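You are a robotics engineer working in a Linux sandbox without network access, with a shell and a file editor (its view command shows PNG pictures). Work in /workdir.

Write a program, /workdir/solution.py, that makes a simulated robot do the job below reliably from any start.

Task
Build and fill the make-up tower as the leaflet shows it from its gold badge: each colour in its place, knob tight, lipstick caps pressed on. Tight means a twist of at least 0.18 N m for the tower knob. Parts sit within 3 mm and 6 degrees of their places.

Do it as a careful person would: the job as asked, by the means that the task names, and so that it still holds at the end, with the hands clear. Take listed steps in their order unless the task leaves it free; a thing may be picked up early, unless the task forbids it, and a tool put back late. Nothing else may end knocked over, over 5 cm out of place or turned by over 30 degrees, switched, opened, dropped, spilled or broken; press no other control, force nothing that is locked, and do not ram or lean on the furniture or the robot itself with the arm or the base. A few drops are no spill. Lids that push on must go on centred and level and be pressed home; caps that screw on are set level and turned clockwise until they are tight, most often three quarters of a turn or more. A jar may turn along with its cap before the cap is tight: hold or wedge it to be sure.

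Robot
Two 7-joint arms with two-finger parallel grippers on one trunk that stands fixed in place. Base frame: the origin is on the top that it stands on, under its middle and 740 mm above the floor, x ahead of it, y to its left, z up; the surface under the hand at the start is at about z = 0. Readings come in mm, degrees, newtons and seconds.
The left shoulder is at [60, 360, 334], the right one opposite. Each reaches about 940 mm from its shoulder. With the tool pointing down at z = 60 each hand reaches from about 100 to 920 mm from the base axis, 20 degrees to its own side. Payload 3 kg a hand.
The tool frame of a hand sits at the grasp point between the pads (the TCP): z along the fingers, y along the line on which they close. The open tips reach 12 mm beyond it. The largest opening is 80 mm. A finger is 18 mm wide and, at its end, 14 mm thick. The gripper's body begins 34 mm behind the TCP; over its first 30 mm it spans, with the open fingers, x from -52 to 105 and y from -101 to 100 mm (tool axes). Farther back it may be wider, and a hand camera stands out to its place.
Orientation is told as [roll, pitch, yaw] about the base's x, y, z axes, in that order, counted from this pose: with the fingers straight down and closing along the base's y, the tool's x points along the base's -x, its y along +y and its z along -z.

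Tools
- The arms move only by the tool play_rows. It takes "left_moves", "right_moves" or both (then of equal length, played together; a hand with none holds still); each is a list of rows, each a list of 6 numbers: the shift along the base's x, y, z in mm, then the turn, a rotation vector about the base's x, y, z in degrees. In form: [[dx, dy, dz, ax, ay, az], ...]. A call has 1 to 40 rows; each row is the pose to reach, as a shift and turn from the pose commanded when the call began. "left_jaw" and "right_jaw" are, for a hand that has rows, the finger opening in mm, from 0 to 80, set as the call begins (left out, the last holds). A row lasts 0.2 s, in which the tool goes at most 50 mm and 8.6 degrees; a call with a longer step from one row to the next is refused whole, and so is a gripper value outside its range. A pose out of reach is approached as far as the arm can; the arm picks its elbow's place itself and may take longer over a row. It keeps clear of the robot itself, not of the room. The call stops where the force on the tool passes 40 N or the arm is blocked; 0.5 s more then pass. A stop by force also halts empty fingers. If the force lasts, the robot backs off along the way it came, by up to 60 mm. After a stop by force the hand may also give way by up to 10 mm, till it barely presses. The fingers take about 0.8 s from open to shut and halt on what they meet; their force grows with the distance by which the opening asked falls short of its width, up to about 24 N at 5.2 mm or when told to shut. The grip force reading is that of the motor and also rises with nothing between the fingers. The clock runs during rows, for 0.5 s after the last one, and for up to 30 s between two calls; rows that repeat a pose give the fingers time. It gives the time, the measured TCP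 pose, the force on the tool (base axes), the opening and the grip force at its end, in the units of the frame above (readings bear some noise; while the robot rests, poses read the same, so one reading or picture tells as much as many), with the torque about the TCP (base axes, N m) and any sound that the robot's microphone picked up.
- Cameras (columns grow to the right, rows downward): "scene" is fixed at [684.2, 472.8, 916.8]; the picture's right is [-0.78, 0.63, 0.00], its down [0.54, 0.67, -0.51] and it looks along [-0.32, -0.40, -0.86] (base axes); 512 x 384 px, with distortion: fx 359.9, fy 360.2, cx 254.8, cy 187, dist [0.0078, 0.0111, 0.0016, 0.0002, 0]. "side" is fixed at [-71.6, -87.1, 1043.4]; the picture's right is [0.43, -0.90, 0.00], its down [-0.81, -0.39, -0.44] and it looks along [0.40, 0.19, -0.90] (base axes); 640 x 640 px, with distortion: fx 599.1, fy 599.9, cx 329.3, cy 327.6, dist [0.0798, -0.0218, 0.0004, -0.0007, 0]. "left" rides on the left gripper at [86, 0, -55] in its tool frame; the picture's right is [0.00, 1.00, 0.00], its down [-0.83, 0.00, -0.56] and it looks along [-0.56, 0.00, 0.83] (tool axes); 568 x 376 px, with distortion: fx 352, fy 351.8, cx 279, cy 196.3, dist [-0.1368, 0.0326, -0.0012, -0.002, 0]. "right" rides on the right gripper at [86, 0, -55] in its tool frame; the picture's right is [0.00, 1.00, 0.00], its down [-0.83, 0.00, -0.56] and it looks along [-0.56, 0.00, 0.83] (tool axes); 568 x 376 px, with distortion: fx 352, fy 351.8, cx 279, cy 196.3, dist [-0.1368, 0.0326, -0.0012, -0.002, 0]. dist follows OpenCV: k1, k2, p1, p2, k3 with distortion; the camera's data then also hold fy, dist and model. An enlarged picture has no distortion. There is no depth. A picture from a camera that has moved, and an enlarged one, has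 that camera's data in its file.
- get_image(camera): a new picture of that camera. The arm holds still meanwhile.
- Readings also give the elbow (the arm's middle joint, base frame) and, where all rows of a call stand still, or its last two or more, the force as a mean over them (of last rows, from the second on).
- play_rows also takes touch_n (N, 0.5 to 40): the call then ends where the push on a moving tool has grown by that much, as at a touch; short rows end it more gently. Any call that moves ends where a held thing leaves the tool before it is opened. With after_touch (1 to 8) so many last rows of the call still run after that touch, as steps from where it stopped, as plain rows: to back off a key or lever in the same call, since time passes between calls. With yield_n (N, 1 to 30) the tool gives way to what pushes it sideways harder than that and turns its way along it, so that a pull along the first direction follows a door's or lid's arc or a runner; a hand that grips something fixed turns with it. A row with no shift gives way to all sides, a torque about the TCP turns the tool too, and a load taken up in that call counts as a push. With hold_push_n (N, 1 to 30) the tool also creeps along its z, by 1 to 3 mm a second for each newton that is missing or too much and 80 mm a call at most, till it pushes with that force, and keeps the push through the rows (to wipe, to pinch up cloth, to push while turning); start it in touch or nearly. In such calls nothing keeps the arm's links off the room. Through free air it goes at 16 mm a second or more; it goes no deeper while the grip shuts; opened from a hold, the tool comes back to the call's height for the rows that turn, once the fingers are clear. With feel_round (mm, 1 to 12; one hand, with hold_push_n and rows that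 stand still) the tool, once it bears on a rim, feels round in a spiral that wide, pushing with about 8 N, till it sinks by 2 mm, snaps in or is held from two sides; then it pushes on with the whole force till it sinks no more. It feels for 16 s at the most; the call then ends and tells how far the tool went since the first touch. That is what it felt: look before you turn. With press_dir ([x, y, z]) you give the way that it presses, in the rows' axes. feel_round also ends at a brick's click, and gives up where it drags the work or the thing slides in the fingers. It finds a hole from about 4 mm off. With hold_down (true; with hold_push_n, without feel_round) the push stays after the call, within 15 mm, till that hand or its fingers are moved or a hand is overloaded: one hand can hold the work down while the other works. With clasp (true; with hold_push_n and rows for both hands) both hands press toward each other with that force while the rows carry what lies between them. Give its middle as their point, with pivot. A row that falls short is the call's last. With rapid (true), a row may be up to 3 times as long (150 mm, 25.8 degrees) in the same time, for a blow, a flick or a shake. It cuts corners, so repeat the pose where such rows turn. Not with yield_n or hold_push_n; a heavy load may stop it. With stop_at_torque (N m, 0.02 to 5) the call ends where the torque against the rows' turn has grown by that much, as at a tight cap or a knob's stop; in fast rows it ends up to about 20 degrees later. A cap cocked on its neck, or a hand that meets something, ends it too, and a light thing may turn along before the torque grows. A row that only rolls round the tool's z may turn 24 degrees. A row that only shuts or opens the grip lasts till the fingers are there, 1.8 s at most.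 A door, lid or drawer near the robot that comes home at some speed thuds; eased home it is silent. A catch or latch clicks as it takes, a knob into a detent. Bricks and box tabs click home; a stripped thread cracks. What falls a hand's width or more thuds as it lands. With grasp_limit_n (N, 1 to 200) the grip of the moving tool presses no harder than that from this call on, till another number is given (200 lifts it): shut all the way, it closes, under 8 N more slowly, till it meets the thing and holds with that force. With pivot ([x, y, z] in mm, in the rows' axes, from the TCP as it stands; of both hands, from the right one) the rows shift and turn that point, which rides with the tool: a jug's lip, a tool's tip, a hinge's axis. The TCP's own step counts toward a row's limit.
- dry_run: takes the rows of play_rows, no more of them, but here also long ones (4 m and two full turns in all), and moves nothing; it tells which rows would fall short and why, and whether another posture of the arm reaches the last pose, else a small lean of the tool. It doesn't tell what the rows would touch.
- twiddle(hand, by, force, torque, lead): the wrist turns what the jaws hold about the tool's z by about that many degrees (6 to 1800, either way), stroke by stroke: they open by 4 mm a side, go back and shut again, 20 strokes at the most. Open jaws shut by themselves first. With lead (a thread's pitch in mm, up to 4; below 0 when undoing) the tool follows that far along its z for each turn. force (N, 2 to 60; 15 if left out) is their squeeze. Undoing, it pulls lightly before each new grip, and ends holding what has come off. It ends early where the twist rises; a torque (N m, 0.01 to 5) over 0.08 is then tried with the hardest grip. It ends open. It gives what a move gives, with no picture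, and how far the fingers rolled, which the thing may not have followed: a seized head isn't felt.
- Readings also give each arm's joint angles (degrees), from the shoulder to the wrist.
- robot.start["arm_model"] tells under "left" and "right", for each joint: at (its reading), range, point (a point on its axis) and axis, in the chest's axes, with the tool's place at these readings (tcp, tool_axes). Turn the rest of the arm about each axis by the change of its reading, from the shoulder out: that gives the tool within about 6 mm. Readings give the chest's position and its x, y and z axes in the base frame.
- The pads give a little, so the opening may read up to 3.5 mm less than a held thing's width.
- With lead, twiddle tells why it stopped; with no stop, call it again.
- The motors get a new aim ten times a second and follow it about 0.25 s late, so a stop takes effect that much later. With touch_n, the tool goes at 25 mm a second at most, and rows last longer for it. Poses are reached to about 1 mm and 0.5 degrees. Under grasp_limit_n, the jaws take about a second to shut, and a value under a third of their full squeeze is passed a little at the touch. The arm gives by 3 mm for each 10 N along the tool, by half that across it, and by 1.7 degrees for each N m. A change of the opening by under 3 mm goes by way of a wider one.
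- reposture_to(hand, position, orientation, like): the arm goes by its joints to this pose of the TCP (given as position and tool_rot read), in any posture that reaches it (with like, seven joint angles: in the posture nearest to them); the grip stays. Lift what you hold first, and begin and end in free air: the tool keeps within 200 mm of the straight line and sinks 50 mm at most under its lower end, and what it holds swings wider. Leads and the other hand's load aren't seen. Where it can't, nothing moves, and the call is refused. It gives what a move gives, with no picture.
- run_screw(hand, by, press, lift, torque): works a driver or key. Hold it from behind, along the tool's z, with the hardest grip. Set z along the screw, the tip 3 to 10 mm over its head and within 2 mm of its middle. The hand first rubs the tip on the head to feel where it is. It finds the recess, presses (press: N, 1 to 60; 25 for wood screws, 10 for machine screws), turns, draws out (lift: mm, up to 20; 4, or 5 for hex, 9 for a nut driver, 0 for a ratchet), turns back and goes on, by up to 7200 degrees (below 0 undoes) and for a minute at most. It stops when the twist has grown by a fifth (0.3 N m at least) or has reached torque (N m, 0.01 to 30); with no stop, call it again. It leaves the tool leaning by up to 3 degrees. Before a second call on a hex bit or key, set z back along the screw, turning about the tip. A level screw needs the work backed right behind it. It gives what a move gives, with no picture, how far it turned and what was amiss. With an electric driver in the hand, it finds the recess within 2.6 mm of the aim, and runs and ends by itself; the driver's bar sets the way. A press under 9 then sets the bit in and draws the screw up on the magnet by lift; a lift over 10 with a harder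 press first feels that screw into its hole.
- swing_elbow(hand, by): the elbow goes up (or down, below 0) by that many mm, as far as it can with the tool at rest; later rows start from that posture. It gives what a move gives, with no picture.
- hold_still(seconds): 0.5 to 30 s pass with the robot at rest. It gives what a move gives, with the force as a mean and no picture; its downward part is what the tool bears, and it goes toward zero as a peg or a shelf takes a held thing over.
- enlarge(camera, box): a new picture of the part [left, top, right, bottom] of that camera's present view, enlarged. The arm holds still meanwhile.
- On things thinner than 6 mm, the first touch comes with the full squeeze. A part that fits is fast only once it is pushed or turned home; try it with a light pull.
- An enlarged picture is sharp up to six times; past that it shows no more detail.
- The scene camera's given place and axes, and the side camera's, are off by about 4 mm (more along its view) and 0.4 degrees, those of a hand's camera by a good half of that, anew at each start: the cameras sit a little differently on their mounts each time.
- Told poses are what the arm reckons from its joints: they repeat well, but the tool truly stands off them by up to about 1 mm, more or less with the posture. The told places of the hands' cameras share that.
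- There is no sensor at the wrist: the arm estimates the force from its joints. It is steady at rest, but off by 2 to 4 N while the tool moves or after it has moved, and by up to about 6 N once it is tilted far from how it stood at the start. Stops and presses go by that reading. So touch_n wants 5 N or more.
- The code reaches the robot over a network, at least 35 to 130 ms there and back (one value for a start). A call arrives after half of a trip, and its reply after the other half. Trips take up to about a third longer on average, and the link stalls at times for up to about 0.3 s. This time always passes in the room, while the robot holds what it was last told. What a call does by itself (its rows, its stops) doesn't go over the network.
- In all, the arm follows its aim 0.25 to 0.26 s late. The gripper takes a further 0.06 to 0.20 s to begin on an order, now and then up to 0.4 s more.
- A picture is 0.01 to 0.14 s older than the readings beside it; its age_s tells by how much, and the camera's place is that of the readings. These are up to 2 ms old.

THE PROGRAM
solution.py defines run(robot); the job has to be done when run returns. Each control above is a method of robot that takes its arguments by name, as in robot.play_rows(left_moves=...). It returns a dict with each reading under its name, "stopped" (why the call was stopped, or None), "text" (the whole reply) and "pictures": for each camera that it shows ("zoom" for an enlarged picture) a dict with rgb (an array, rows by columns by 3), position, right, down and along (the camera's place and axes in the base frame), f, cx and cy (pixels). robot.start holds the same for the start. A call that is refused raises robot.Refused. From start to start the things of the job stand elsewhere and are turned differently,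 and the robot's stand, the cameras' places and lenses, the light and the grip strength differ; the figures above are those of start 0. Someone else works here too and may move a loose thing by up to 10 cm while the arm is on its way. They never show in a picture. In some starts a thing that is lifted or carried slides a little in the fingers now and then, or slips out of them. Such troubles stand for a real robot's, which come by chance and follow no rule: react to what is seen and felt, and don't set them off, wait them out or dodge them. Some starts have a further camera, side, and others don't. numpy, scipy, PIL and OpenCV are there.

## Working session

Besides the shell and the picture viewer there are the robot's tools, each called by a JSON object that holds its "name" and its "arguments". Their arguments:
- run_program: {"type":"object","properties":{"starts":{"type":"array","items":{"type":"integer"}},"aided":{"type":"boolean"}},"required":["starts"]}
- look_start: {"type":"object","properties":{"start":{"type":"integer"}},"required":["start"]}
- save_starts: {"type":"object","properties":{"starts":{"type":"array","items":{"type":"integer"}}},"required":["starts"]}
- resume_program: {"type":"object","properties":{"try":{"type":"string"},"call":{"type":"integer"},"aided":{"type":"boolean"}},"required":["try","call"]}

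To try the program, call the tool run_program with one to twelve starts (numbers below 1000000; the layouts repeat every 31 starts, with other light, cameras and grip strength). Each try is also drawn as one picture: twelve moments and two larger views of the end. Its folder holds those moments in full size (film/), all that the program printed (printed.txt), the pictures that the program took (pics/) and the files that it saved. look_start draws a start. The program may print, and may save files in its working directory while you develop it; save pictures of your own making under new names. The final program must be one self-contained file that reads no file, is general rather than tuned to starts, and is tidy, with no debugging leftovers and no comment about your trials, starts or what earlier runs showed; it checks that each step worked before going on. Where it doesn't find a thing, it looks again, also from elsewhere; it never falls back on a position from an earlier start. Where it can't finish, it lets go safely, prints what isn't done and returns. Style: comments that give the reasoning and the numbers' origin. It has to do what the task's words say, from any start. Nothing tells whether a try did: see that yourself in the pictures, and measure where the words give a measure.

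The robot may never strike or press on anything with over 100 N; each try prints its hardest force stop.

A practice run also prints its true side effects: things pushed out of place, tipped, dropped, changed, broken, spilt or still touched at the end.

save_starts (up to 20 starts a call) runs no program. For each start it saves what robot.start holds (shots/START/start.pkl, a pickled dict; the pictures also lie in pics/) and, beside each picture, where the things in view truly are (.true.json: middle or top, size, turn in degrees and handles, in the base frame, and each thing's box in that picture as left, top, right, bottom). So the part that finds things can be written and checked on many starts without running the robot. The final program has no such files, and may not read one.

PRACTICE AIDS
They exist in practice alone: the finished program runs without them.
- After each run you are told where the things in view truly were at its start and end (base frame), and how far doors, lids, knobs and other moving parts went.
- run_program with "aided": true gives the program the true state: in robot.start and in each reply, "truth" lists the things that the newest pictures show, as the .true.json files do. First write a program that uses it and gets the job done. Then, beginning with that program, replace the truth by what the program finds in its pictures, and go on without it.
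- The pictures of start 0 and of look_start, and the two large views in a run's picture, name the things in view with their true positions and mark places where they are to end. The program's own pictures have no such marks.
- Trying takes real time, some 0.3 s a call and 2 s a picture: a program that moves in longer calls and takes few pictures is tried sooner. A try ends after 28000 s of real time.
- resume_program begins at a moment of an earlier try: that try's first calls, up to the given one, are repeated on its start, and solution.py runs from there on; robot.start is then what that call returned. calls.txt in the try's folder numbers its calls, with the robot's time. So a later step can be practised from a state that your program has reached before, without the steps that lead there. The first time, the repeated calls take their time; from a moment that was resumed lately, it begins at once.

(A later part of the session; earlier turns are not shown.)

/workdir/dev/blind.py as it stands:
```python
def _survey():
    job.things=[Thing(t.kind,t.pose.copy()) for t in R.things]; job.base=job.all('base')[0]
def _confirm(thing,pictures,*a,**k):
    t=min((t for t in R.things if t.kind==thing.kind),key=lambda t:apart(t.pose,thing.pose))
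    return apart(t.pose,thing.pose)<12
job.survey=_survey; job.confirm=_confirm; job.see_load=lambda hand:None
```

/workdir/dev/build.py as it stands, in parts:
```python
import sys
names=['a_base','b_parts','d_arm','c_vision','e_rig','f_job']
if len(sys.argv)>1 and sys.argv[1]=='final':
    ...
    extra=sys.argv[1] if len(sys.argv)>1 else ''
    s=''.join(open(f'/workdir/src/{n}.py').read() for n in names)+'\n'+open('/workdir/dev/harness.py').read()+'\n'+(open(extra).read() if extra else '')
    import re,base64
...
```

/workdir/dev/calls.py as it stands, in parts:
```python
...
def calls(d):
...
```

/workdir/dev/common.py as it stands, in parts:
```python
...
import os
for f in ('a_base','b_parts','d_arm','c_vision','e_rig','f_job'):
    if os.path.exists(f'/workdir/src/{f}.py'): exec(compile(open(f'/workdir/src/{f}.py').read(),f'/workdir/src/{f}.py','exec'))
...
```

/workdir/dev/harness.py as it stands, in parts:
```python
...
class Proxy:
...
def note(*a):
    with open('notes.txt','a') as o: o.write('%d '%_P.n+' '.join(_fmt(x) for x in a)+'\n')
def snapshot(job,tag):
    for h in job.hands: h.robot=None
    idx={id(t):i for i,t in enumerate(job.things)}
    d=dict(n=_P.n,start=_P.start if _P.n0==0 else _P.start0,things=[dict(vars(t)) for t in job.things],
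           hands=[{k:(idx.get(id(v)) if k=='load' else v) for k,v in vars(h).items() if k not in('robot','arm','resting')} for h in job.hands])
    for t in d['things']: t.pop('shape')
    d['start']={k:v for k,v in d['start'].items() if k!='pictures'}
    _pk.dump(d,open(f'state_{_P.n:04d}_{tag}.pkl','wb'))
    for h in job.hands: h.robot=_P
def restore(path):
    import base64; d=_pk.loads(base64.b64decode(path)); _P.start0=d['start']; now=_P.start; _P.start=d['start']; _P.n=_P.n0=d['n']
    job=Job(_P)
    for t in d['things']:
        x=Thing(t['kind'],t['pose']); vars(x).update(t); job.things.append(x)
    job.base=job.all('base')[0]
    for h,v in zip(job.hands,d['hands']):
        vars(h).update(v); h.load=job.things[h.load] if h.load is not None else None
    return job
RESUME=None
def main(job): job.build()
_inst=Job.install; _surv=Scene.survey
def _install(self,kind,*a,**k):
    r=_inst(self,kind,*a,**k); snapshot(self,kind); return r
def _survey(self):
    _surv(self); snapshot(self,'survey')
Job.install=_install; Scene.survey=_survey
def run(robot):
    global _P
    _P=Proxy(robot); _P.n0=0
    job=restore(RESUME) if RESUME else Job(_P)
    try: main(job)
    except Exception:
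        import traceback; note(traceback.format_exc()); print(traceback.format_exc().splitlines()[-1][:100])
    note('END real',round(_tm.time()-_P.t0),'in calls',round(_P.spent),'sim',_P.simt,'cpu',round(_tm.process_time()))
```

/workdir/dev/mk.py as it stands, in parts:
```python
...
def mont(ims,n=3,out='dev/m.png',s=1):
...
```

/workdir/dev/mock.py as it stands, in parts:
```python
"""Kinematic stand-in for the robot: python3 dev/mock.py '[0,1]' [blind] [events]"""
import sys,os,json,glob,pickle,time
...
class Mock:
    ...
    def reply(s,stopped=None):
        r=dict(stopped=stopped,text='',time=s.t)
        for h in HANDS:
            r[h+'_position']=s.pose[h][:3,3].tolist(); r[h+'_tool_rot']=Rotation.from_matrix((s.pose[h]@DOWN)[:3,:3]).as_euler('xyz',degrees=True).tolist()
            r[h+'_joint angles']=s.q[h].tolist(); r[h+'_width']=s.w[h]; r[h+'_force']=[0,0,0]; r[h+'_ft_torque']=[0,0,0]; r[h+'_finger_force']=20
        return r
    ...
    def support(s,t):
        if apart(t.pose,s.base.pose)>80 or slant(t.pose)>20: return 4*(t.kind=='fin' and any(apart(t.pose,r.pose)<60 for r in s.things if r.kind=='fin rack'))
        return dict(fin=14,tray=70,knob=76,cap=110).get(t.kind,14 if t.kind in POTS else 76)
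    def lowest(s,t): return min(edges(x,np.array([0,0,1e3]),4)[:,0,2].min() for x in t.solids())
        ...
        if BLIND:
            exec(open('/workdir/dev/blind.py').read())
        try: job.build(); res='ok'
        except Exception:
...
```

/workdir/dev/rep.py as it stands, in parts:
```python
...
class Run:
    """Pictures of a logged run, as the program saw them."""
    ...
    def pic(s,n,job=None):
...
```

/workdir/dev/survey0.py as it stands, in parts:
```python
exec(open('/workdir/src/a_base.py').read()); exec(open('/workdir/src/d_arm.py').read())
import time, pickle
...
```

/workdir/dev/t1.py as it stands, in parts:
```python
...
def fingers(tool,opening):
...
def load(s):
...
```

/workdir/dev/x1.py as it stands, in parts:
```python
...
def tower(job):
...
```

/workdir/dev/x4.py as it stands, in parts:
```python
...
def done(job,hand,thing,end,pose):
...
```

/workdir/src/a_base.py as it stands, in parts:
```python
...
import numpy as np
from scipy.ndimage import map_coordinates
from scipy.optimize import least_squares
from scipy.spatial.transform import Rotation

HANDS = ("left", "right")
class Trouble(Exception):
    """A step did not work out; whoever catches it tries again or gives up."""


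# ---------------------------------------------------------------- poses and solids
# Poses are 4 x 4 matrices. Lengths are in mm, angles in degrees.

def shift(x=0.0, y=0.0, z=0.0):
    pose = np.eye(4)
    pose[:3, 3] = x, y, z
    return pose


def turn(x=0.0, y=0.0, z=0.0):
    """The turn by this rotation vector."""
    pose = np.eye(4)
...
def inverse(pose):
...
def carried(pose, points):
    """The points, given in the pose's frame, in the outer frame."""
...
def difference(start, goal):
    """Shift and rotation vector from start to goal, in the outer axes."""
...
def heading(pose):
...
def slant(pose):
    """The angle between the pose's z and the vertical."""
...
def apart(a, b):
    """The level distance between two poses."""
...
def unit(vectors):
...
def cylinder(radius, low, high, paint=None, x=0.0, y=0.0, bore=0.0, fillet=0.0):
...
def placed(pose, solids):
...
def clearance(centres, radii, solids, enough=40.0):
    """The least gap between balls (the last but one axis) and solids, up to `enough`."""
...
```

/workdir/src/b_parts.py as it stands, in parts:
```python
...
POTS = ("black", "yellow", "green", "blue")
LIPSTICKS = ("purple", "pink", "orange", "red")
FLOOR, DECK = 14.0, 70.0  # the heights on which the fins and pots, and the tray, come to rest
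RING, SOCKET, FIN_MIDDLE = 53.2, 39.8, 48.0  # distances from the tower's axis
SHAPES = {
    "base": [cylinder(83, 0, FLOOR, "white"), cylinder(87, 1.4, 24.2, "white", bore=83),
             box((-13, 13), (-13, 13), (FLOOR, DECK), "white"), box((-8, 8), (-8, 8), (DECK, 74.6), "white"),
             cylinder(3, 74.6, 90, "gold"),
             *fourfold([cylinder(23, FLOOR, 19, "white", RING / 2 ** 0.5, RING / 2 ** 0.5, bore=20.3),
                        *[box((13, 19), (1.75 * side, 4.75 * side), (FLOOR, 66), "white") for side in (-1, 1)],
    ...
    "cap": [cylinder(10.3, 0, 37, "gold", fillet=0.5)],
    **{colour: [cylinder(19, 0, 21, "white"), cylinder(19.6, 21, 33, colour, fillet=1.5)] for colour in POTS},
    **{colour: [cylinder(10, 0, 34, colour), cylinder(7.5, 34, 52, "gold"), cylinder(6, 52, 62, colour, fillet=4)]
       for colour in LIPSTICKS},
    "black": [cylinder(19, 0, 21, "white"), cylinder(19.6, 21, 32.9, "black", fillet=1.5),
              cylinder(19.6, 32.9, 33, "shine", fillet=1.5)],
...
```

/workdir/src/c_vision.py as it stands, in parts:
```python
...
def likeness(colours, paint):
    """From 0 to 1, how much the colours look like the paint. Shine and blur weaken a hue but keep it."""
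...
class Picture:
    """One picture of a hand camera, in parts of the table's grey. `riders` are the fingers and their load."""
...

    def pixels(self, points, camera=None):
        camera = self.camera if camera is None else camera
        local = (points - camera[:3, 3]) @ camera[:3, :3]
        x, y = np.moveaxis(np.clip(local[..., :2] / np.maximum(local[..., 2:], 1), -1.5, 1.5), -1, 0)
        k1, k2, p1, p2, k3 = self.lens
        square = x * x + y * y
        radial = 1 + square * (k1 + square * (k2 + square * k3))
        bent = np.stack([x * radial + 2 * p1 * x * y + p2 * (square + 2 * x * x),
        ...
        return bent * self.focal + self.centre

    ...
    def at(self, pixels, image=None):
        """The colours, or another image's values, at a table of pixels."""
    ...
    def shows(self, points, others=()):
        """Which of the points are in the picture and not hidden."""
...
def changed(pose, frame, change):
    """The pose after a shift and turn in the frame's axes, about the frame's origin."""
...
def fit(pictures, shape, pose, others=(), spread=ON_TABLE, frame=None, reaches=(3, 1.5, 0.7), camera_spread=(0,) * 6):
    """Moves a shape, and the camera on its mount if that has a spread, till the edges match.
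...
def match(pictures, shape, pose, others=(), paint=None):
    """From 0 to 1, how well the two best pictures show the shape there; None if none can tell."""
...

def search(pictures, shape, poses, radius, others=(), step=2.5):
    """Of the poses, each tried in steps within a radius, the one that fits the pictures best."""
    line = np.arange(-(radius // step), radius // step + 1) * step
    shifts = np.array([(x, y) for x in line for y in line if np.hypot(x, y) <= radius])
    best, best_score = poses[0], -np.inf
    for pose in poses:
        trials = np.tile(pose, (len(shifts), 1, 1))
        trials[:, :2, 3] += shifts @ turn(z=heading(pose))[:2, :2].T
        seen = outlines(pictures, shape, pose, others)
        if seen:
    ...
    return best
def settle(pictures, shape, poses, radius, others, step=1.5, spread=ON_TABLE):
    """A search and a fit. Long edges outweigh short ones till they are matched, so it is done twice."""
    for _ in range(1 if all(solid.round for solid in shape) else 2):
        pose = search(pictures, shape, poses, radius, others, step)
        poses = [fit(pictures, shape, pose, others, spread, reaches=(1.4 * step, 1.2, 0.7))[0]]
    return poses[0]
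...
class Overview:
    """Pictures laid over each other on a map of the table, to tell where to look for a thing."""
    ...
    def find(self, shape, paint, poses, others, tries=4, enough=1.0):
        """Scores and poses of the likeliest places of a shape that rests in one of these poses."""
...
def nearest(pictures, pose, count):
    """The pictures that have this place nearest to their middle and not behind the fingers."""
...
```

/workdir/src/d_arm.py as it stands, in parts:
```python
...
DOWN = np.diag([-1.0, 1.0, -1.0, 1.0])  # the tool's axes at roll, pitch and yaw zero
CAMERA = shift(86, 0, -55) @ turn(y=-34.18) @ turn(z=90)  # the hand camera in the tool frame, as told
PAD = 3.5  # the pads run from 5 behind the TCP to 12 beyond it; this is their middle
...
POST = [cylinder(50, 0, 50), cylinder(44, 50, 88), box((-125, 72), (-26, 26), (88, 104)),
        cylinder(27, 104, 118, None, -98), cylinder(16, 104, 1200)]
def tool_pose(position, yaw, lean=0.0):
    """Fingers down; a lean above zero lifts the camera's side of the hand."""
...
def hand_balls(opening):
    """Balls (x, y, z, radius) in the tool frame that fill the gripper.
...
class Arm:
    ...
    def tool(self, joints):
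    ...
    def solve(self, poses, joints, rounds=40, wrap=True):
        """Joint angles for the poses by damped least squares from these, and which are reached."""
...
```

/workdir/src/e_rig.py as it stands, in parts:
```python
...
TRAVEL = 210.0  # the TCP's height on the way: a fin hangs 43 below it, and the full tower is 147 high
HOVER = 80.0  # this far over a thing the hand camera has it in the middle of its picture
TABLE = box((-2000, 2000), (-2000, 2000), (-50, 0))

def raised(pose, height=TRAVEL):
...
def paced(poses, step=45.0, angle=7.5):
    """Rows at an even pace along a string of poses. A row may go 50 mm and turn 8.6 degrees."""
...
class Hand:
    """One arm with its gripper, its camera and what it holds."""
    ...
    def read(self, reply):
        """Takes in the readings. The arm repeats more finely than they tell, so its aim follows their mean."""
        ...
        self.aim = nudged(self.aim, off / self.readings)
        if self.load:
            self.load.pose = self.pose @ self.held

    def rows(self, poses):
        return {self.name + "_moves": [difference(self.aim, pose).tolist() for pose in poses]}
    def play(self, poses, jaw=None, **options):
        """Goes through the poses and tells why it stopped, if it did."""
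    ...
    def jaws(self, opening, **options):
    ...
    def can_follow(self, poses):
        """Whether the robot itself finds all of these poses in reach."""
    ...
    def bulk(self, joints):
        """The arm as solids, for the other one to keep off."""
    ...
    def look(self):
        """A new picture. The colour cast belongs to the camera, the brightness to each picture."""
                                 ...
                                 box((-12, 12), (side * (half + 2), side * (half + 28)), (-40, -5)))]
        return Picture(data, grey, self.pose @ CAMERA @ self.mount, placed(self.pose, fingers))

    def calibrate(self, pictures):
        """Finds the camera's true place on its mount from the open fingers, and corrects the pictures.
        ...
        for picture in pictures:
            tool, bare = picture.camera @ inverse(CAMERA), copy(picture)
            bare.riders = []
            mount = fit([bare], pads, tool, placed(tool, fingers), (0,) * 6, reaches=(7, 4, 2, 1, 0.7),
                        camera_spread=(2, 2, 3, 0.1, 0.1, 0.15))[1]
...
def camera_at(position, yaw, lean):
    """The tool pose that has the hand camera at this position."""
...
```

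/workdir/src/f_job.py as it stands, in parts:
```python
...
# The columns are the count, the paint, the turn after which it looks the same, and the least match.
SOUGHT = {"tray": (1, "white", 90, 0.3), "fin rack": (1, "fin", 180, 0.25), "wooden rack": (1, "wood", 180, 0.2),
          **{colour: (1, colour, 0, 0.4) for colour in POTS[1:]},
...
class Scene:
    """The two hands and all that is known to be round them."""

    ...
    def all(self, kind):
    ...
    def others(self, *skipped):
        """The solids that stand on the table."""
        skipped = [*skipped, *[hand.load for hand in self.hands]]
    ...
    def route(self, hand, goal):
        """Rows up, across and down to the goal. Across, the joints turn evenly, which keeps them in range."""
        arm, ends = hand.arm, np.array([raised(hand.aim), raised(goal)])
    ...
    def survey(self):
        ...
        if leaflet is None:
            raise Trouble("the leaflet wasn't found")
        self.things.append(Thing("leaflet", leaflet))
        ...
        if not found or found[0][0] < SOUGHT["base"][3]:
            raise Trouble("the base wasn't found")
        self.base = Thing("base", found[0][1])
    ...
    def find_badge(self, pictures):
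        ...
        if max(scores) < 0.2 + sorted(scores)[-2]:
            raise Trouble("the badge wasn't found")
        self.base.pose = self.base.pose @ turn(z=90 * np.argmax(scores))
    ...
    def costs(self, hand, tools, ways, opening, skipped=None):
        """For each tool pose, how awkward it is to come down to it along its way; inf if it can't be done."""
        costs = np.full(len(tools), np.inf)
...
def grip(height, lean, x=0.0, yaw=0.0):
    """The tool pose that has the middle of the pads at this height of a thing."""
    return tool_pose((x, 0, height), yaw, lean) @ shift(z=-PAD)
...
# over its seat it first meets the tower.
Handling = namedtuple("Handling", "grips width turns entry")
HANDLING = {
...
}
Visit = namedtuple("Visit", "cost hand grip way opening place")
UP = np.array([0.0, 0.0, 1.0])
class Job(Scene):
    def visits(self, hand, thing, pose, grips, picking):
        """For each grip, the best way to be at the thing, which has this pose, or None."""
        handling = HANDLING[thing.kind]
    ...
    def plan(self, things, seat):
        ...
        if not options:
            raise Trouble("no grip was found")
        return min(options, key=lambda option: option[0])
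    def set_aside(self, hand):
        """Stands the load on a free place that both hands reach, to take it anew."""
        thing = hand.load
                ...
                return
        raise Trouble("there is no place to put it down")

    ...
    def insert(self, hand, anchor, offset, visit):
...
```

```bash
cd /workdir; cat runs/018_start2/notes.txt | sed 's/stopped in row//; s/the force on the tool changed by as much as was asked; the commanded pose now.*| {/TOUCH {/' | cut -c1-300
```

```text
345 <239.6 41.0 70.0|-0.5>
345 plan orange left 0.00 2.79
348 confirm orange [0.24 -1.16 0.00 0.00 0.00 0.01] 0.63
350 confirm orange [-0.05 -0.13 0.00 0.00 0.00 0.01] 0.66
352 at grasp [0.15 -0.23 0.20 0.19 -0.12 0.11]
353 width 18.9 [0.15 -0.23 0.20 0.19 -0.12 0.11] [0.20 -0.80 0.60]
357 in hand [-0.54 -0.03 -0.15 -0.05 -0.55 -0.00] 0.33
357 confirm tray [0.41 0.13 0.00 0.00 0.00 -0.10] 0.34
359 in hand [-0.63 -0.04 -0.15 -0.04 -0.70 -0.00] 0.36
359 confirm tray [-0.06 -0.06 0.00 0.00 0.00 0.07] 0.41
362 down [-0.40 -0.21 0.10 -0.20 0.00 -0.11] [0.80 -0.40 2.50] [-0.09 0.08 0.05] 18.9 |  11 (left hand): TOUCH {'time': 674.0}
363 [[[279.0 41.0 108.0] [76.0 140.0] 124.0]] [[[240.0 40.0 45.0] [0.00 90.0] 90.0]]
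367 confirm orange [-0.22 -0.06 0.00 0.00 0.00 0.00] 0.47
367 [[[279.0 41.0 108.0] [76.0 140.0] 124.0]] [[[240.0 40.0 45.0] [0.00 90.0] 90.0]]
367 plan purple right 0.00 2.31
371 confirm purple [-1.05 -0.61 0.00 0.00 0.00 0.02] 0.37
373 confirm purple [0.25 0.09 0.00 0.00 0.00 0.03] 0.44
375 at grasp [0.30 -0.20 -0.40 0.00 -0.20 0.18]
376 width 18.9 [0.10 -0.10 0.00 -0.10 0.10 -0.02] [0.20 -0.90 3.7]
380 in hand [-1.17 -0.17 0.17 0.13 -1.15 0.00] 0.36
380 confirm tray [-0.81 -0.13 0.00 0.00 0.00 -0.06] 0.37
382 in hand [-1.41 0.05 0.25 -0.06 -1.27 0.00] 0.27
382 confirm tray [-0.13 0.04 0.00 0.00 0.00 -0.01] 0.35
385 down [0.84 0.24 14.5 0.00 -0.00 -0.01] [0.90 -0.10 2.00] [0.07 -0.07 0.09] 18.9 |  5 (right hand): TOUCH {'time': 702.1}
386 [[[238.0 81.0 123.0] [90.0 155.0] 27.0]] [[[240.0 40.0 45.0] [0.00 90.0] 90.0]]
387 feel [1.64 0.54 0.00 0.00 0.28 -0.01] [-2.00 1.40 2.30] [-0.20 -0.22 0.10] 18.9 |  5 (right hand): it sank and bears again, or is held from two sides; the commanded pose is now t | {'time': 705.2, 'the right tool went since the first touch': [0.4, 0.1, -13.3]}
388 [[[239.0 81.0 108.0] [76.0 140.0] 27.0]] [[[240.0 40.0 45.0] [0.00 90.0] 90.0]]
392 confirm purple [-0.08 -0.12 0.00 0.00 0.00 0.01] 0.28
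392 [[[239.0 81.0 108.0] [76.0 140.0] 27.0]] [[[240.0 40.0 45.0] [0.00 90.0] 90.0]]
392 plan cap right 0.00 2.08
395 confirm cap [0.10 -0.18 0.00 0.00 0.00 0.04] 0.71
397 confirm cap [-0.33 -0.09 0.00 0.00 0.00 0.07] 0.71
399 at grasp [0.37 0.18 -0.20 -0.00 0.10 -0.04]
400 width 19.9 [0.07 0.18 -0.70 -0.00 0.10 -0.04] [-0.70 -1.00 0.80]
404 in hand [-1.06 -0.09 0.12 0.00 -1.32 -0.00] 0.83
404 confirm orange [-0.70 -0.01 0.00 0.00 0.00 0.00] 0.49
406 in hand [-1.04 -0.07 0.14 0.01 -1.25 0.00] 0.85
406 confirm orange [0.14 0.02 0.00 0.00 0.00 0.01] 0.55
409 down [0.68 0.23 0.20 0.00 0.00 -0.18] [0.70 0.70 2.00] [-0.25 0.05 0.13] 19.9 |  18 (right hand): TOUCH {'time': 733.8, 'heard': 'snap'}
410 [[[285.0 -226.0 19.0] [0.00 37.0] 111.0] [[280.0 41.0 129.0] [110.0 147.0] -85.0] [[121.0 -95.0 19.0] [0.00 37.0] 63.0]] [[[240.0 40.0 45.0] [0.00 90.0] 90.0]]
411 push 10 [0.58 0.73 -0.10 -0.00 -0.10 -0.18] [1.20 -0.20 11.1] [-0.43 0.06 0.13] 19.9 |  | {'time': 736.4}
412 [[[285.0 -226.0 19.0] [0.00 37.0] 111.0] [[280.0 41.0 129.0] [110.0 147.0] -85.0] [[121.0 -95.0 19.0] [0.00 37.0] 63.0]]
413 push 18 [0.88 0.93 -0.10 0.10 -0.10 -0.18] [0.00 -0.70 15.8] [-0.36 0.11 0.13] 19.9 |  | {'time': 739.1}
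414 [[[285.0 -226.0 19.0] [0.00 37.0] 111.0] [[280.0 41.0 128.0] [110.0 147.0] -85.0] [[121.0 -95.0 19.0] [0.00 37.0] 63.0]]
415 push 26 [1.28 1.33 -0.20 0.10 -0.20 -0.18] [-0.80 -3.5 25.7] [-0.35 0.17 0.03] 19.9 |  | {'time': 741.7}
416 [[[285.0 -226.0 19.0] [0.00 37.0] 111.0] [[281.0 42.0 128.0] [110.0 147.0] -85.0] [[121.0 -95.0 19.0] [0.00 37.0] 63.0]]
420 confirm cap [1.13 0.47 0.00 0.00 0.00 0.04] 0.65
420 [[[285.0 -226.0 19.0] [0.00 37.0] 111.0] [[280.0 41.0 129.0] [110.0 147.0] -85.0] [[121.0 -95.0 19.0] [0.00 37.0] 63.0]] [[[240.0 40.0 45.0] [0.00 90.0] 90.0]]
423 top [0.22 0.46 2.50 0.10 -0.10 0.10] [-1.60 -0.10 0.90] [-0.10 -0.08 0.11] 0.00 |  10 (right hand): TOUCH {'time': 751.8}
424 press 10 [0.32 0.36 2.30 0.20 -0.20 0.10] [-0.40 0.10 9.5] [-0.11 0.08 0.10] 0.00 |  | {'time': 754.4}
425 press 20 [1.02 1.46 2.10 0.30 -0.20 0.10] [-3.2 -2.60 20.1] [-0.13 0.11 0.08] 0.00 |  | {'time': 757.0}
426 press 30 [1.22 1.86 2.10 0.40 -0.30 0.10] [-3.5 -4.7 29.5] [-0.05 0.19 0.10] 0.00 |  | {'time': 759.5}
429 [[[285.0 -226.0 19.0] [0.00 37.0] 111.0] [[280.0 41.0 129.0] [110.0 147.0] -85.0] [[121.0 -95.0 19.0] [0.00 37.0] 63.0]] [[[470.0 -47.0 32.0] [0.00 64.0] 38.0] [[123.0 -227.0 32.0] [0.00 64.0] -88.0] [[239.0 81.0 108.0] [76.0 140.0] 27.0] [[280.0 41.0 108.0] [76.0 140.0] 124.0] [[240.0 41.0 81.0
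429 plan cap left 15.0 2.61
433 confirm cap [-0.99 0.39 0.00 0.00 0.00 0.02] 0.68
435 confirm cap [0.47 -0.02 0.00 0.00 0.00 0.05] 0.71
437 at grasp [-0.12 0.05 -0.58 0.10 0.00 0.01]
438 width 19.9 [-0.12 -0.05 -0.18 0.10 0.00 0.01] [-0.40 -1.20 -0.30]
442 in hand [0.03 0.20 0.06 -0.22 -0.57 -0.06] 0.86
442 confirm purple [0.10 0.36 0.00 0.00 0.00 0.00] 0.33
444 in hand [0.14 0.08 0.02 -0.10 -0.50 -0.03] 0.76
444 confirm purple [-0.16 -0.01 0.00 0.00 0.00 0.00] 0.30
447 down [1.16 -1.01 0.10 -0.08 -0.49 -0.16] [2.10 -1.00 4.4] [-0.07 -0.09 0.10] 19.9 |  | {'time': 791.3, 'heard': 'snap'}
448 [[[239.0 82.0 129.0] [110.0 147.0] 65.0] [[280.0 41.0 129.0] [110.0 147.0] -85.0]] [[[240.0 41.0 45.0] [0.00 90.0] 90.0]]
452 confirm cap [0.19 0.45 0.00 0.00 0.00 0.01] 0.47
452 [[[240.0 82.0 129.0] [110.0 147.0] 65.0] [[280.0 41.0 129.0] [110.0 147.0] -85.0]] [[[240.0 41.0 45.0] [0.00 90.0] 90.0]]
455 top [1.47 -0.55 2.40 0.14 0.14 0.10] [1.40 -0.10 1.00] [-0.12 0.12 0.13] 0.00 |  9 (left hand): TOUCH {'time': 800.9}
456 press 10 [1.27 -1.05 2.10 0.00 0.00 0.10] [1.20 0.10 10.4] [0.01 0.16 0.03] 0.00 |  | {'time': 803.4}
457 press 20 [1.57 -1.45 2.00 -0.07 -0.07 0.10] [0.30 1.50 18.9] [0.04 0.18 -0.03] 0.00 |  | {'time': 806.0}
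458 press 30 [2.27 -2.15 2.10 -0.14 0.00 0.10] [-1.30 2.90 29.5] [0.06 0.17 -0.09] 0.00 |  | {'time': 808.6}
461 [[[240.0 80.0 129.0] [110.0 147.0] 65.0] [[280.0 41.0 129.0] [110.0 147.0] -85.0]] [[[470.0 -47.0 32.0] [0.00 64.0] 38.0] [[123.0 -227.0 32.0] [0.00 64.0] -88.0] [[240.0 80.0 108.0] [76.0 140.0] 28.0] [[280.0 41.0 108.0] [76.0 140.0] 124.0] [[240.0 41.0 81.0] [70.0 92.0] 180.0] [[240.0 80.0 129.
461 END real 238 in calls 230 sim 810.9 cpu 9
```

```bash
cd /workdir; cat > dev/t10.py <<'EOF'
import sys; sys.path.insert(0,'/workdir/dev')
from rep import *
ims=[]
for run,ns,kind in (('014_start2',(151,),'black'),('014_start2',(211,),'yellow'),('014_start2',(254,),'blue'),('018_start2',(359,),'orange'),('018_start2',(406,),'cap'),('015_start2',(296,),'knob')):
    R=Run(run)
    for n in ns:
        r=R.C[n][2]['pictures']; rgb=list(r.values())[0]['rgb']
        im=cv2.resize((255*(rgb[176:376,170:390]/255.)**.75).astype(np.uint8),None,fx=2,fy=2,interpolation=cv2.INTER_CUBIC); ims.append(im)
mont(ims,3)
EOF
OMP_NUM_THREADS=1 python3 dev/t10.py
```

```text
(no output)
```

View /workdir/dev/m.png

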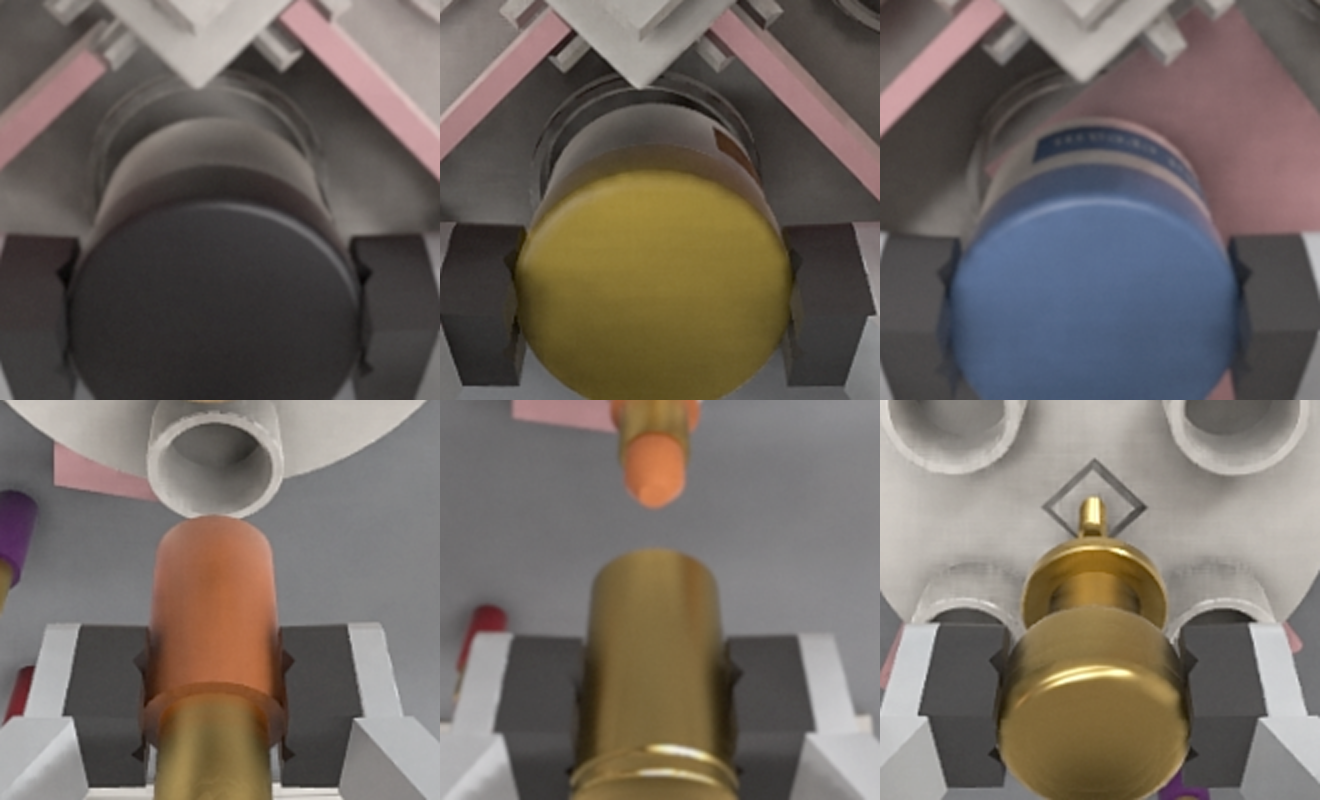

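```bash
cd /workdir; cat > dev/t11.py <<'EOF'
import sys; sys.path.insert(0,'/workdir/dev')
from rep import *
R=Run('014_start2'); cases=[]
for kind,lean,ns in (('black',22,(149,151)),('yellow',22,(209,211)),('green',30,(231,233)),('blue',22,(252,254))):
    for n in ns:
        job=R.job(n); p=R.pic(n,job); cases.append((kind,n,p,p.tool@inverse(grip(29,lean)),job.others(job.all(kind)[0])))
for lid,r,foot in ((21,19,0),(23,19,0),(24,19,0),(24,18,0),(23,18,0),(22,18,0),(24,17,0),(23,17.5,0),(25,18,0)):
    out=[]
    for kind,n,p,pose,others in cases:
        sh=[cylinder(r,foot,lid,'white'),cylinder(19.6,lid,33,kind,fillet=1.5)] if kind!='black' else [cylinder(r,foot,lid,'white'),cylinder(19.6,lid,32.9,kind,fillet=1.5),cylinder(19.6,32.9,33,'shine',fillet=1.5)]
        if n==233: pose=changed(pose,p.tool,[0,0,5,0,0,0])
        q=fit([p],sh,pose,others,(3,0.3,3,0,5,0),p.tool,reaches=(3,2,1.2,0.7))[0]
        d=difference(inverse(p.tool)@pose,inverse(p.tool)@q); top=carried(inverse(p.tool)@q,[0,0,29])-carried(inverse(p.tool)@pose,[0,0,29])
        out.append('%4.1f %4.1f %4.1f %.2f'%(top[0],top[2],d[4],match([p],sh,q,others)))
    print(lid,r,' | '.join(out))
EOF
OMP_NUM_THREADS=1 python3 dev/t11.py; python3 -c "
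import json
for t in json.load(open('shots/2/pics/000_scene.true.json'))['things']:
    if 'pot' in t['name'] or 'cap' in t['name']: print(t)
" | head -3
```

```text
21 19 -0.8 -0.6  0.1 0.41 | -1.1 -0.7 -2.8 0.66 | -0.4  2.1 -3.9 0.53 | -0.8  2.4 -4.2 0.59 |  1.9 -1.8 -5.4 0.50 | -3.9  1.1  0.9 0.17 | -0.9 -0.1 -2.7 0.55 | -2.1  1.1 -2.7 0.68
23 19  0.8 -1.7  0.0 0.30 | -0.7 -1.1 -3.3 0.61 | -0.0  2.1 -3.7 0.49 | -0.6  2.3 -3.9 0.59 |  2.7 -2.9 -4.8 0.50 | -4.1  1.3  0.6 0.28 |  0.0 -0.9 -3.1 0.53 | -1.5  0.6 -2.9 0.65
24 19  1.0 -1.8 -0.1 0.30 | -0.5 -1.5 -3.4 0.59 |  0.2  2.0 -3.9 0.46 | -0.7  2.3 -4.2 0.58 |  3.1 -3.3 -4.9 0.50 | -4.1  1.2  0.4 0.33 |  0.8 -1.7 -3.2 0.54 | -1.6  0.7 -2.9 0.66
24 18  0.1 -0.5  1.6 0.47 |  0.6 -1.9 -1.5 0.65 |  0.9  1.5 -1.9 0.54 |  0.5  1.6 -1.8 0.62 |  1.1 -0.7 -3.5 0.44 | -3.5  1.0  3.2 0.19 | -0.0 -0.4 -1.4 0.61 | -0.4 -0.0 -1.2 0.73
23 18 -0.1 -0.5  1.8 0.49 |  0.3 -1.4 -1.2 0.69 |  0.5  1.7 -1.9 0.56 |  0.3  1.7 -1.9 0.61 |  1.1 -0.8 -3.3 0.46 | -3.6  1.1  3.0 0.19 | -0.5  0.0 -1.2 0.60 | -0.8  0.3 -1.1 0.73
22 18 -1.4  0.6  2.0 0.54 | -0.1 -1.2 -1.2 0.71 |  0.1  1.9 -2.4 0.54 |  0.3  1.7 -1.9 0.60 |  1.2 -1.2 -3.0 0.47 | -3.4  0.9  3.1 0.15 | -0.6  0.0 -1.1 0.59 | -1.1  0.5 -1.1 0.73
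24 17 -0.0 -0.1  3.5 0.60 |  1.0 -1.7  0.8 0.67 |  1.4  1.1 -0.4 0.57 |  1.1  1.2 -0.4 0.62 |  0.6 -0.4 -1.0 0.42 | -3.6  0.8  1.5 0.53 |  0.1 -0.2  0.5 0.62 | -0.1 -0.0  0.5 0.77
23 17.5 -0.4 -0.1  2.7 0.56 |  0.6 -1.7 -0.2 0.70 |  0.6  1.6 -1.4 0.55 |  0.7  1.4 -1.0 0.60 |  0.4 -0.1 -2.3 0.44 | -3.2  0.2  0.3 0.51 | -0.3 -0.1 -0.3 0.63 | -0.6  0.3 -0.3 0.78
25 18  0.3 -0.7  1.4 0.47 |  0.5 -2.0 -1.6 0.62 |  1.1  1.4 -2.0 0.53 |  0.5  1.5 -1.7 0.61 |  1.2 -0.8 -3.7 0.42 | -3.6  1.1  3.1 0.22 |  0.5 -1.0 -1.4 0.60 | -0.7  0.2 -1.2 0.72
{'name': 'blue night cream pot', 'centre': [326.0, 300.0, 17.0], 'size': [39.0, 39.0, 33.0], 'yaw': -146.0, 'tilt': 0, 'foot_top_z': [0.0, 33.0], 'box': [296, 59, 313, 80]}
{'name': 'green clay mask pot', 'centre': [238.0, 351.0, 17.0], 'size': [39.0, 39.0, 33.0], 'yaw': -21.0, 'tilt': 0, 'foot_top_z': [0.0, 33.0], 'box': [268, 37, 284, 57]}
{'name': 'yellow lip butter pot', 'centre': [36.0, 206.0, 17.0], 'size': [39.0, 39.0, 33.0], 'yaw': 108.0, 'tilt': 0, 'foot_top_z': [0.0, 33.0], 'box': [169, 59, 186, 80]}
```

```bash
cd /workdir; cp src/f_job.py dev/f_job_old.py; grep -h "heard" -r runs/014_*/calls.txt | head -3; python3 - <<'EOF'
import sys; sys.path.insert(0,'dev')
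from calls import calls
import glob
for d in glob.glob('runs/01[2-8]*'):
    print(d,[(n,r['heard']) for n,name,k,r in calls(d) if 'heard' in r])
EOF
cat > src/f_scene.py <<'EOF'


# ---------------------------------------------------------------- keeping track of the things

class Thing:
    """Something on the table, in a hand, or on another thing: in the fin rack or in the tower."""

    def __init__(self, kind, pose, on=None):
        self.kind, self.pose, self.shape, self.on = kind, pose, SHAPES[kind], on

    def solids(self):
        return placed(self.pose, self.shape)

    def root(self):
        return self.on.root() if self.on else self


# What to look for, plain things first: each hides its part of the pictures from the later ones.
# `period` is the turn after which it looks the same; `least` lies between the matches of the thing
# itself and those of its look-alikes.
Sought = namedtuple("Sought", "count paint period least")
SOUGHT = {"tray": Sought(1, "white", 90, 0.25), "fin rack": Sought(1, "fin", 180, 0.25),
          "wooden rack": Sought(1, "wood", 180, 0.2), **{colour: Sought(1, colour, 0, 0.4) for colour in POTS[1:]},
          **{colour: Sought(1, colour, 0, 0.12) for colour in LIPSTICKS[::-1]},
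          "knob": Sought(1, "gold", 0, 0.3), "cap": Sought(4, "gold", 0, 0.35), "black": Sought(1, "black", 0, 0.5),
          "fin": Sought(4, "fin", 180, 0.25), "base": Sought(1, "white", 90, 0.2)}
IN_RACK = [shift(0, 34 * k, 4) for k in (-1.5, -0.5, 0.5, 1.5)]
FULL_RACK = SHAPES["fin rack"] + [solid for slot in IN_RACK for solid in placed(slot, SHAPES["fin"])]
# Camera position, yaw and lean for the left hand; with their mirror images they cover the table.
VIEWS = [((440, 350, 480), 0, 34), ((400, 30, 480), 0, 24), ((230, 110, 450), 0, 38),
         ((250, 170, 430), -10, 62), ((240, 420, 450), 0, 40)]
OTHER_VIEWS = [((420, 520, 430), 30, 30), ((480, 200, 430), 0, 10), ((330, 60, 400), -40, 34),
               ((200, 130, 380), 30, 55), ((260, 560, 400), -20, 40)]


class Scene:
    """The two hands and all that is known to be round them."""

    def __init__(self, robot):
        self.hands = [Hand(robot, name) for name in HANDS]
        self.things, self.base = [], None
        self.refused = []  # hands and poses that the robot found out of reach
        self.doubted = []  # things that a closer look didn't bear out

    def all(self, kind):
        return [thing for thing in self.things if thing.kind == kind]

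    def others(self, *skipped):
        """The solids that stand on the table."""
        skipped = [*skipped, *[hand.load for hand in self.hands]]
        return [*POST, *[solid for hand in self.hands for solid in hand.arm.foot],
                *[solid for thing in self.things if thing not in skipped for solid in thing.solids()]]

    def other(self, hand):
        return self.hands[hand is self.hands[0]]

    # ------------------------------------------------------------ moving through free air

    def costs(self, hand, tools, ways, opening, skipped=None):
        """For each tool pose, how awkward it is to come down to it along its way; inf if it can't be done."""
        costs = np.full(len(tools), np.inf)
        stations = np.repeat(tools[:, None], 7, 1)
        stations[..., :3, 3] += np.array([0, 10, 22, 36, 55, HOVER, HOVER])[:, None] * ways[:, None]
        stations[:, -1, 2, 3] = np.maximum(stations[:, -1, 2, 3], TRAVEL)
        balls, solids = hand_balls(opening), [TABLE, *self.others(skipped)]
        centres = balls[:, :3] @ stations[..., :3, :3].swapaxes(-1, -2) + stations[..., None, :3, 3]
        gaps = clearance(centres, balls[:, 3], solids, 12).min(1)
        free = (gaps > 0.5) & (np.linalg.norm(tools[:, :2, 3] - hand.arm.shoulder[:2], axis=1) < 900)
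        for other, tool in self.refused:
            free &= (other is not hand) | (np.abs(tools - tool)[:, :3].max(1) > [0.1, 0.1, 0.1, 8]).any(1)
        if free.any():
            poses = stations[free][:, [0, -2, -1]].reshape(-1, 4, 4)
            joints, reached = hand.arm.solve(poses, hand.arm.seeds(poses), 25)
            centres, radii = hand.arm.balls(joints, balls[balls[:, 3] > 20])
            tall = POST[-1:] + [solid for leaflet in self.all("leaflet") for solid in leaflet.solids()]
            room = np.minimum(clearance(centres[:, 11:], radii[11:], self.other(hand).resting, 70) - 20,
                              clearance(centres[:, 11:], radii[11:], tall, 50))
            slack = np.where(reached & (room > 10), hand.arm.slack(joints), -np.inf).reshape(-1, 3).min(1)
            rolled = np.ptp(joints[:, 6].reshape(-1, 3), axis=1) > 90
            costs[free] = (10 / gaps[free] + np.maximum(20 - slack, 0) / 8 + np.where(rolled, np.inf, 0)
                           + np.maximum(40 - room.reshape(-1, 3).min(1), 0) / 15)
        return costs

    def route(self, hand, goal):
        """Rows up, across and down to the goal. Across, the joints turn evenly, which keeps them in range."""
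        arm, ends = hand.arm, np.array([raised(hand.aim), raised(goal)])
        home = tool_pose((380, 280 * hand.side, 380), 0)[None]
        seeds = np.r_[[hand.joints], arm.seeds(np.r_[ends[1:], home])]
        (start, end, home), reached = arm.solve(np.r_[ends, home], seeds)
        if not reached[1]:
            return []
        tall = POST + self.other(hand).bulk(self.other(hand).joints)
        solids, balls = self.others() + tall, hand_balls(80)
        best = None
        vias = [[]] + [[np.r_[q, (start[6] + end[6]) * share / 2 + home[6] * (1 - share)]]
                       for q in (home[:6], (start + end + home)[:6] / 3) for share in (1, 0.5)]
        for via in vias + [[np.r_[home[:6], start[6]], np.r_[home[:6], end[6]]]]:
            knots = [start, *via, end]
            joints = np.vstack([np.linspace(a, b, 40) for a, b in zip(knots, knots[1:])])
            poses = np.array([raised(pose) for pose in arm.tool(joints)])
            centres, radii = arm.balls(arm.solve(poses[::2], joints[::2], 6, False)[0], balls)
            links = len(arm.link_balls)
            gaps = np.minimum(clearance(centres[:, links:], radii[links:], solids),
                              clearance(centres[:, 12:links], radii[12:links], tall))
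            # The ends may be close to something; the way between them should be no closer.
            short = min(25, gaps[0] - 2, gaps[-1] - 2) - gaps.min()
            if best is None or short < best[0]:
                best = short, gaps.min(), poses
            if short <= 0:
                break
        if best[1] < 3:
            return []
        return [*paced([hand.aim, ends[0]]), *paced([ends[0], *best[2][1:-1], ends[1]]), *paced([ends[1], goal])]

    def way_to(self, hand, goal, then=()):
        """The rows to the goal, once the robot has agreed to them and to the further poses."""
        self.park(self.other(hand))
        rows = self.route(hand, goal)
        if not rows or then and not hand.can_follow([*rows, *then]):
            self.refused.append((hand, [goal, *then][-1]))
            raise OutOfReach(f"the {hand.name} hand has no way there")
        return rows

    def go(self, hand, goal, then=()):
        stopped = hand.play(self.way_to(hand, goal, then), None if hand.load else 80)
        if stopped or np.abs(difference(hand.pose, goal)).max() > 6:
            self.refused.append((hand, [goal, *then][-1]))
            raise Trouble(f"the {hand.name} hand didn't arrive ({stopped})")

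    def park(self, hand):
        if np.abs(difference(hand.pose, hand.rest)).max() > 10:
            hand.play(self.route(hand, hand.rest))

    # ------------------------------------------------------------ looking

    def overview(self, hand, views):
        pictures = []
        for (x, y, z), yaw, lean in views:
            view = camera_at((x, y * hand.side, z), yaw * hand.side, lean)
            with suppress(OutOfReach):
                self.go(hand, view, [view] * (views is not VIEWS))
                pictures.append(hand.look())
        return pictures

    def views_round(self, pose, height):
        """Yields pictures of a place from one side after the other, for as long as they are asked for."""
        views = np.array([shift(*pose[:2, 3]) @ turn(z=yaw) @ camera_at((-190, 0, height), 0, 0)
                          for yaw in range(-120, 181, 60)])
        able = {hand: self.costs(hand, views, np.zeros((len(views), 3)), 80) < 3 for hand in self.hands}
        wanted = np.ones(len(views), bool)
        for hand in sorted(self.hands, key=lambda hand: (bool(hand.load), -able[hand].sum())):
            for k in np.flatnonzero(able[hand] & wanted):
                with suppress(OutOfReach):
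                    self.go(hand, views[k], [views[k]])
                    wanted[k] = False
                    yield hand.look()

    def ever_wider(self, pose):
        """Yields sets of pictures: round the place, if one is given, and then of the whole table."""
        if pose is not None:
            yield list(itertools.islice(self.views_round(pose, 320), 3))
        for views in (VIEWS, OTHER_VIEWS):
            yield [picture for hand in self.hands for picture in self.overview(hand, views)]

    def survey(self):
        """Finds the leaflet, which is in the arms' way, then the base, all loose things and the badge."""
        pictures = []
        for views in (VIEWS, OTHER_VIEWS):
            for hand in self.hands:
                new = self.overview(hand, views)
                if views is VIEWS:
                    hand.calibrate(new)
                pictures += new
            overview = Overview(pictures)
            leaflet = overview.leaflet()
            self.things = [] if leaflet is None else [Thing("leaflet", leaflet)]
            found = overview.find(SHAPES["base"][:2], "white", [np.eye(4)], self.others(), 3)
            note("base", leaflet, found)
            if self.things and found and found[0][0] > SOUGHT["base"].least:
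                self.base = Thing("base", found[0][1])
                self.things.append(self.base)
                self.find_missing(pictures)
                self.find_badge()
                return
        raise Trouble("the base wasn't found" if self.things else "the leaflet wasn't found")

    def outfit(self, thing):
        """The shape of a thing with the fins that stand in it, and all other solids. Pink edges are the surest."""
        parts = [thing] + [fin for fin in self.all("fin") if fin.on is thing]
        return [solid for part in parts for solid in placed(inverse(thing.pose), part.solids())], self.others(*parts)

    def find_badge(self):
        """Turns the base's frame to the badge, which is outside the rim in line with one of the slots."""
        base, pictures = self.base, []
        patch = np.array([turn(z=angle)[:3, 0] * 88 + [0, 0, z] for angle in range(-7, 8, 2) for z in (8, 12, 16)])
        for picture in self.views_round(base.pose, 225):
            pictures.append(picture)
            if len(pictures) < 2:
                continue
            others = self.others(*[thing for thing in self.things if thing.root() is base])
            pose = fit(pictures, base.shape[:2], base.pose, others, reaches=(8, 4, 2))[0]
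            shape = self.outfit(base)[0]
            pose = settle(pictures[-3:], shape, [pose @ turn(z=yaw) for yaw in range(0, 360 if shape[len(base.shape):] else 90, 3)], 2, others, 2)
            scores = np.zeros(4)
            for k, view in itertools.product(range(4), pictures):
                points = carried(pose @ turn(z=90 * k), patch)
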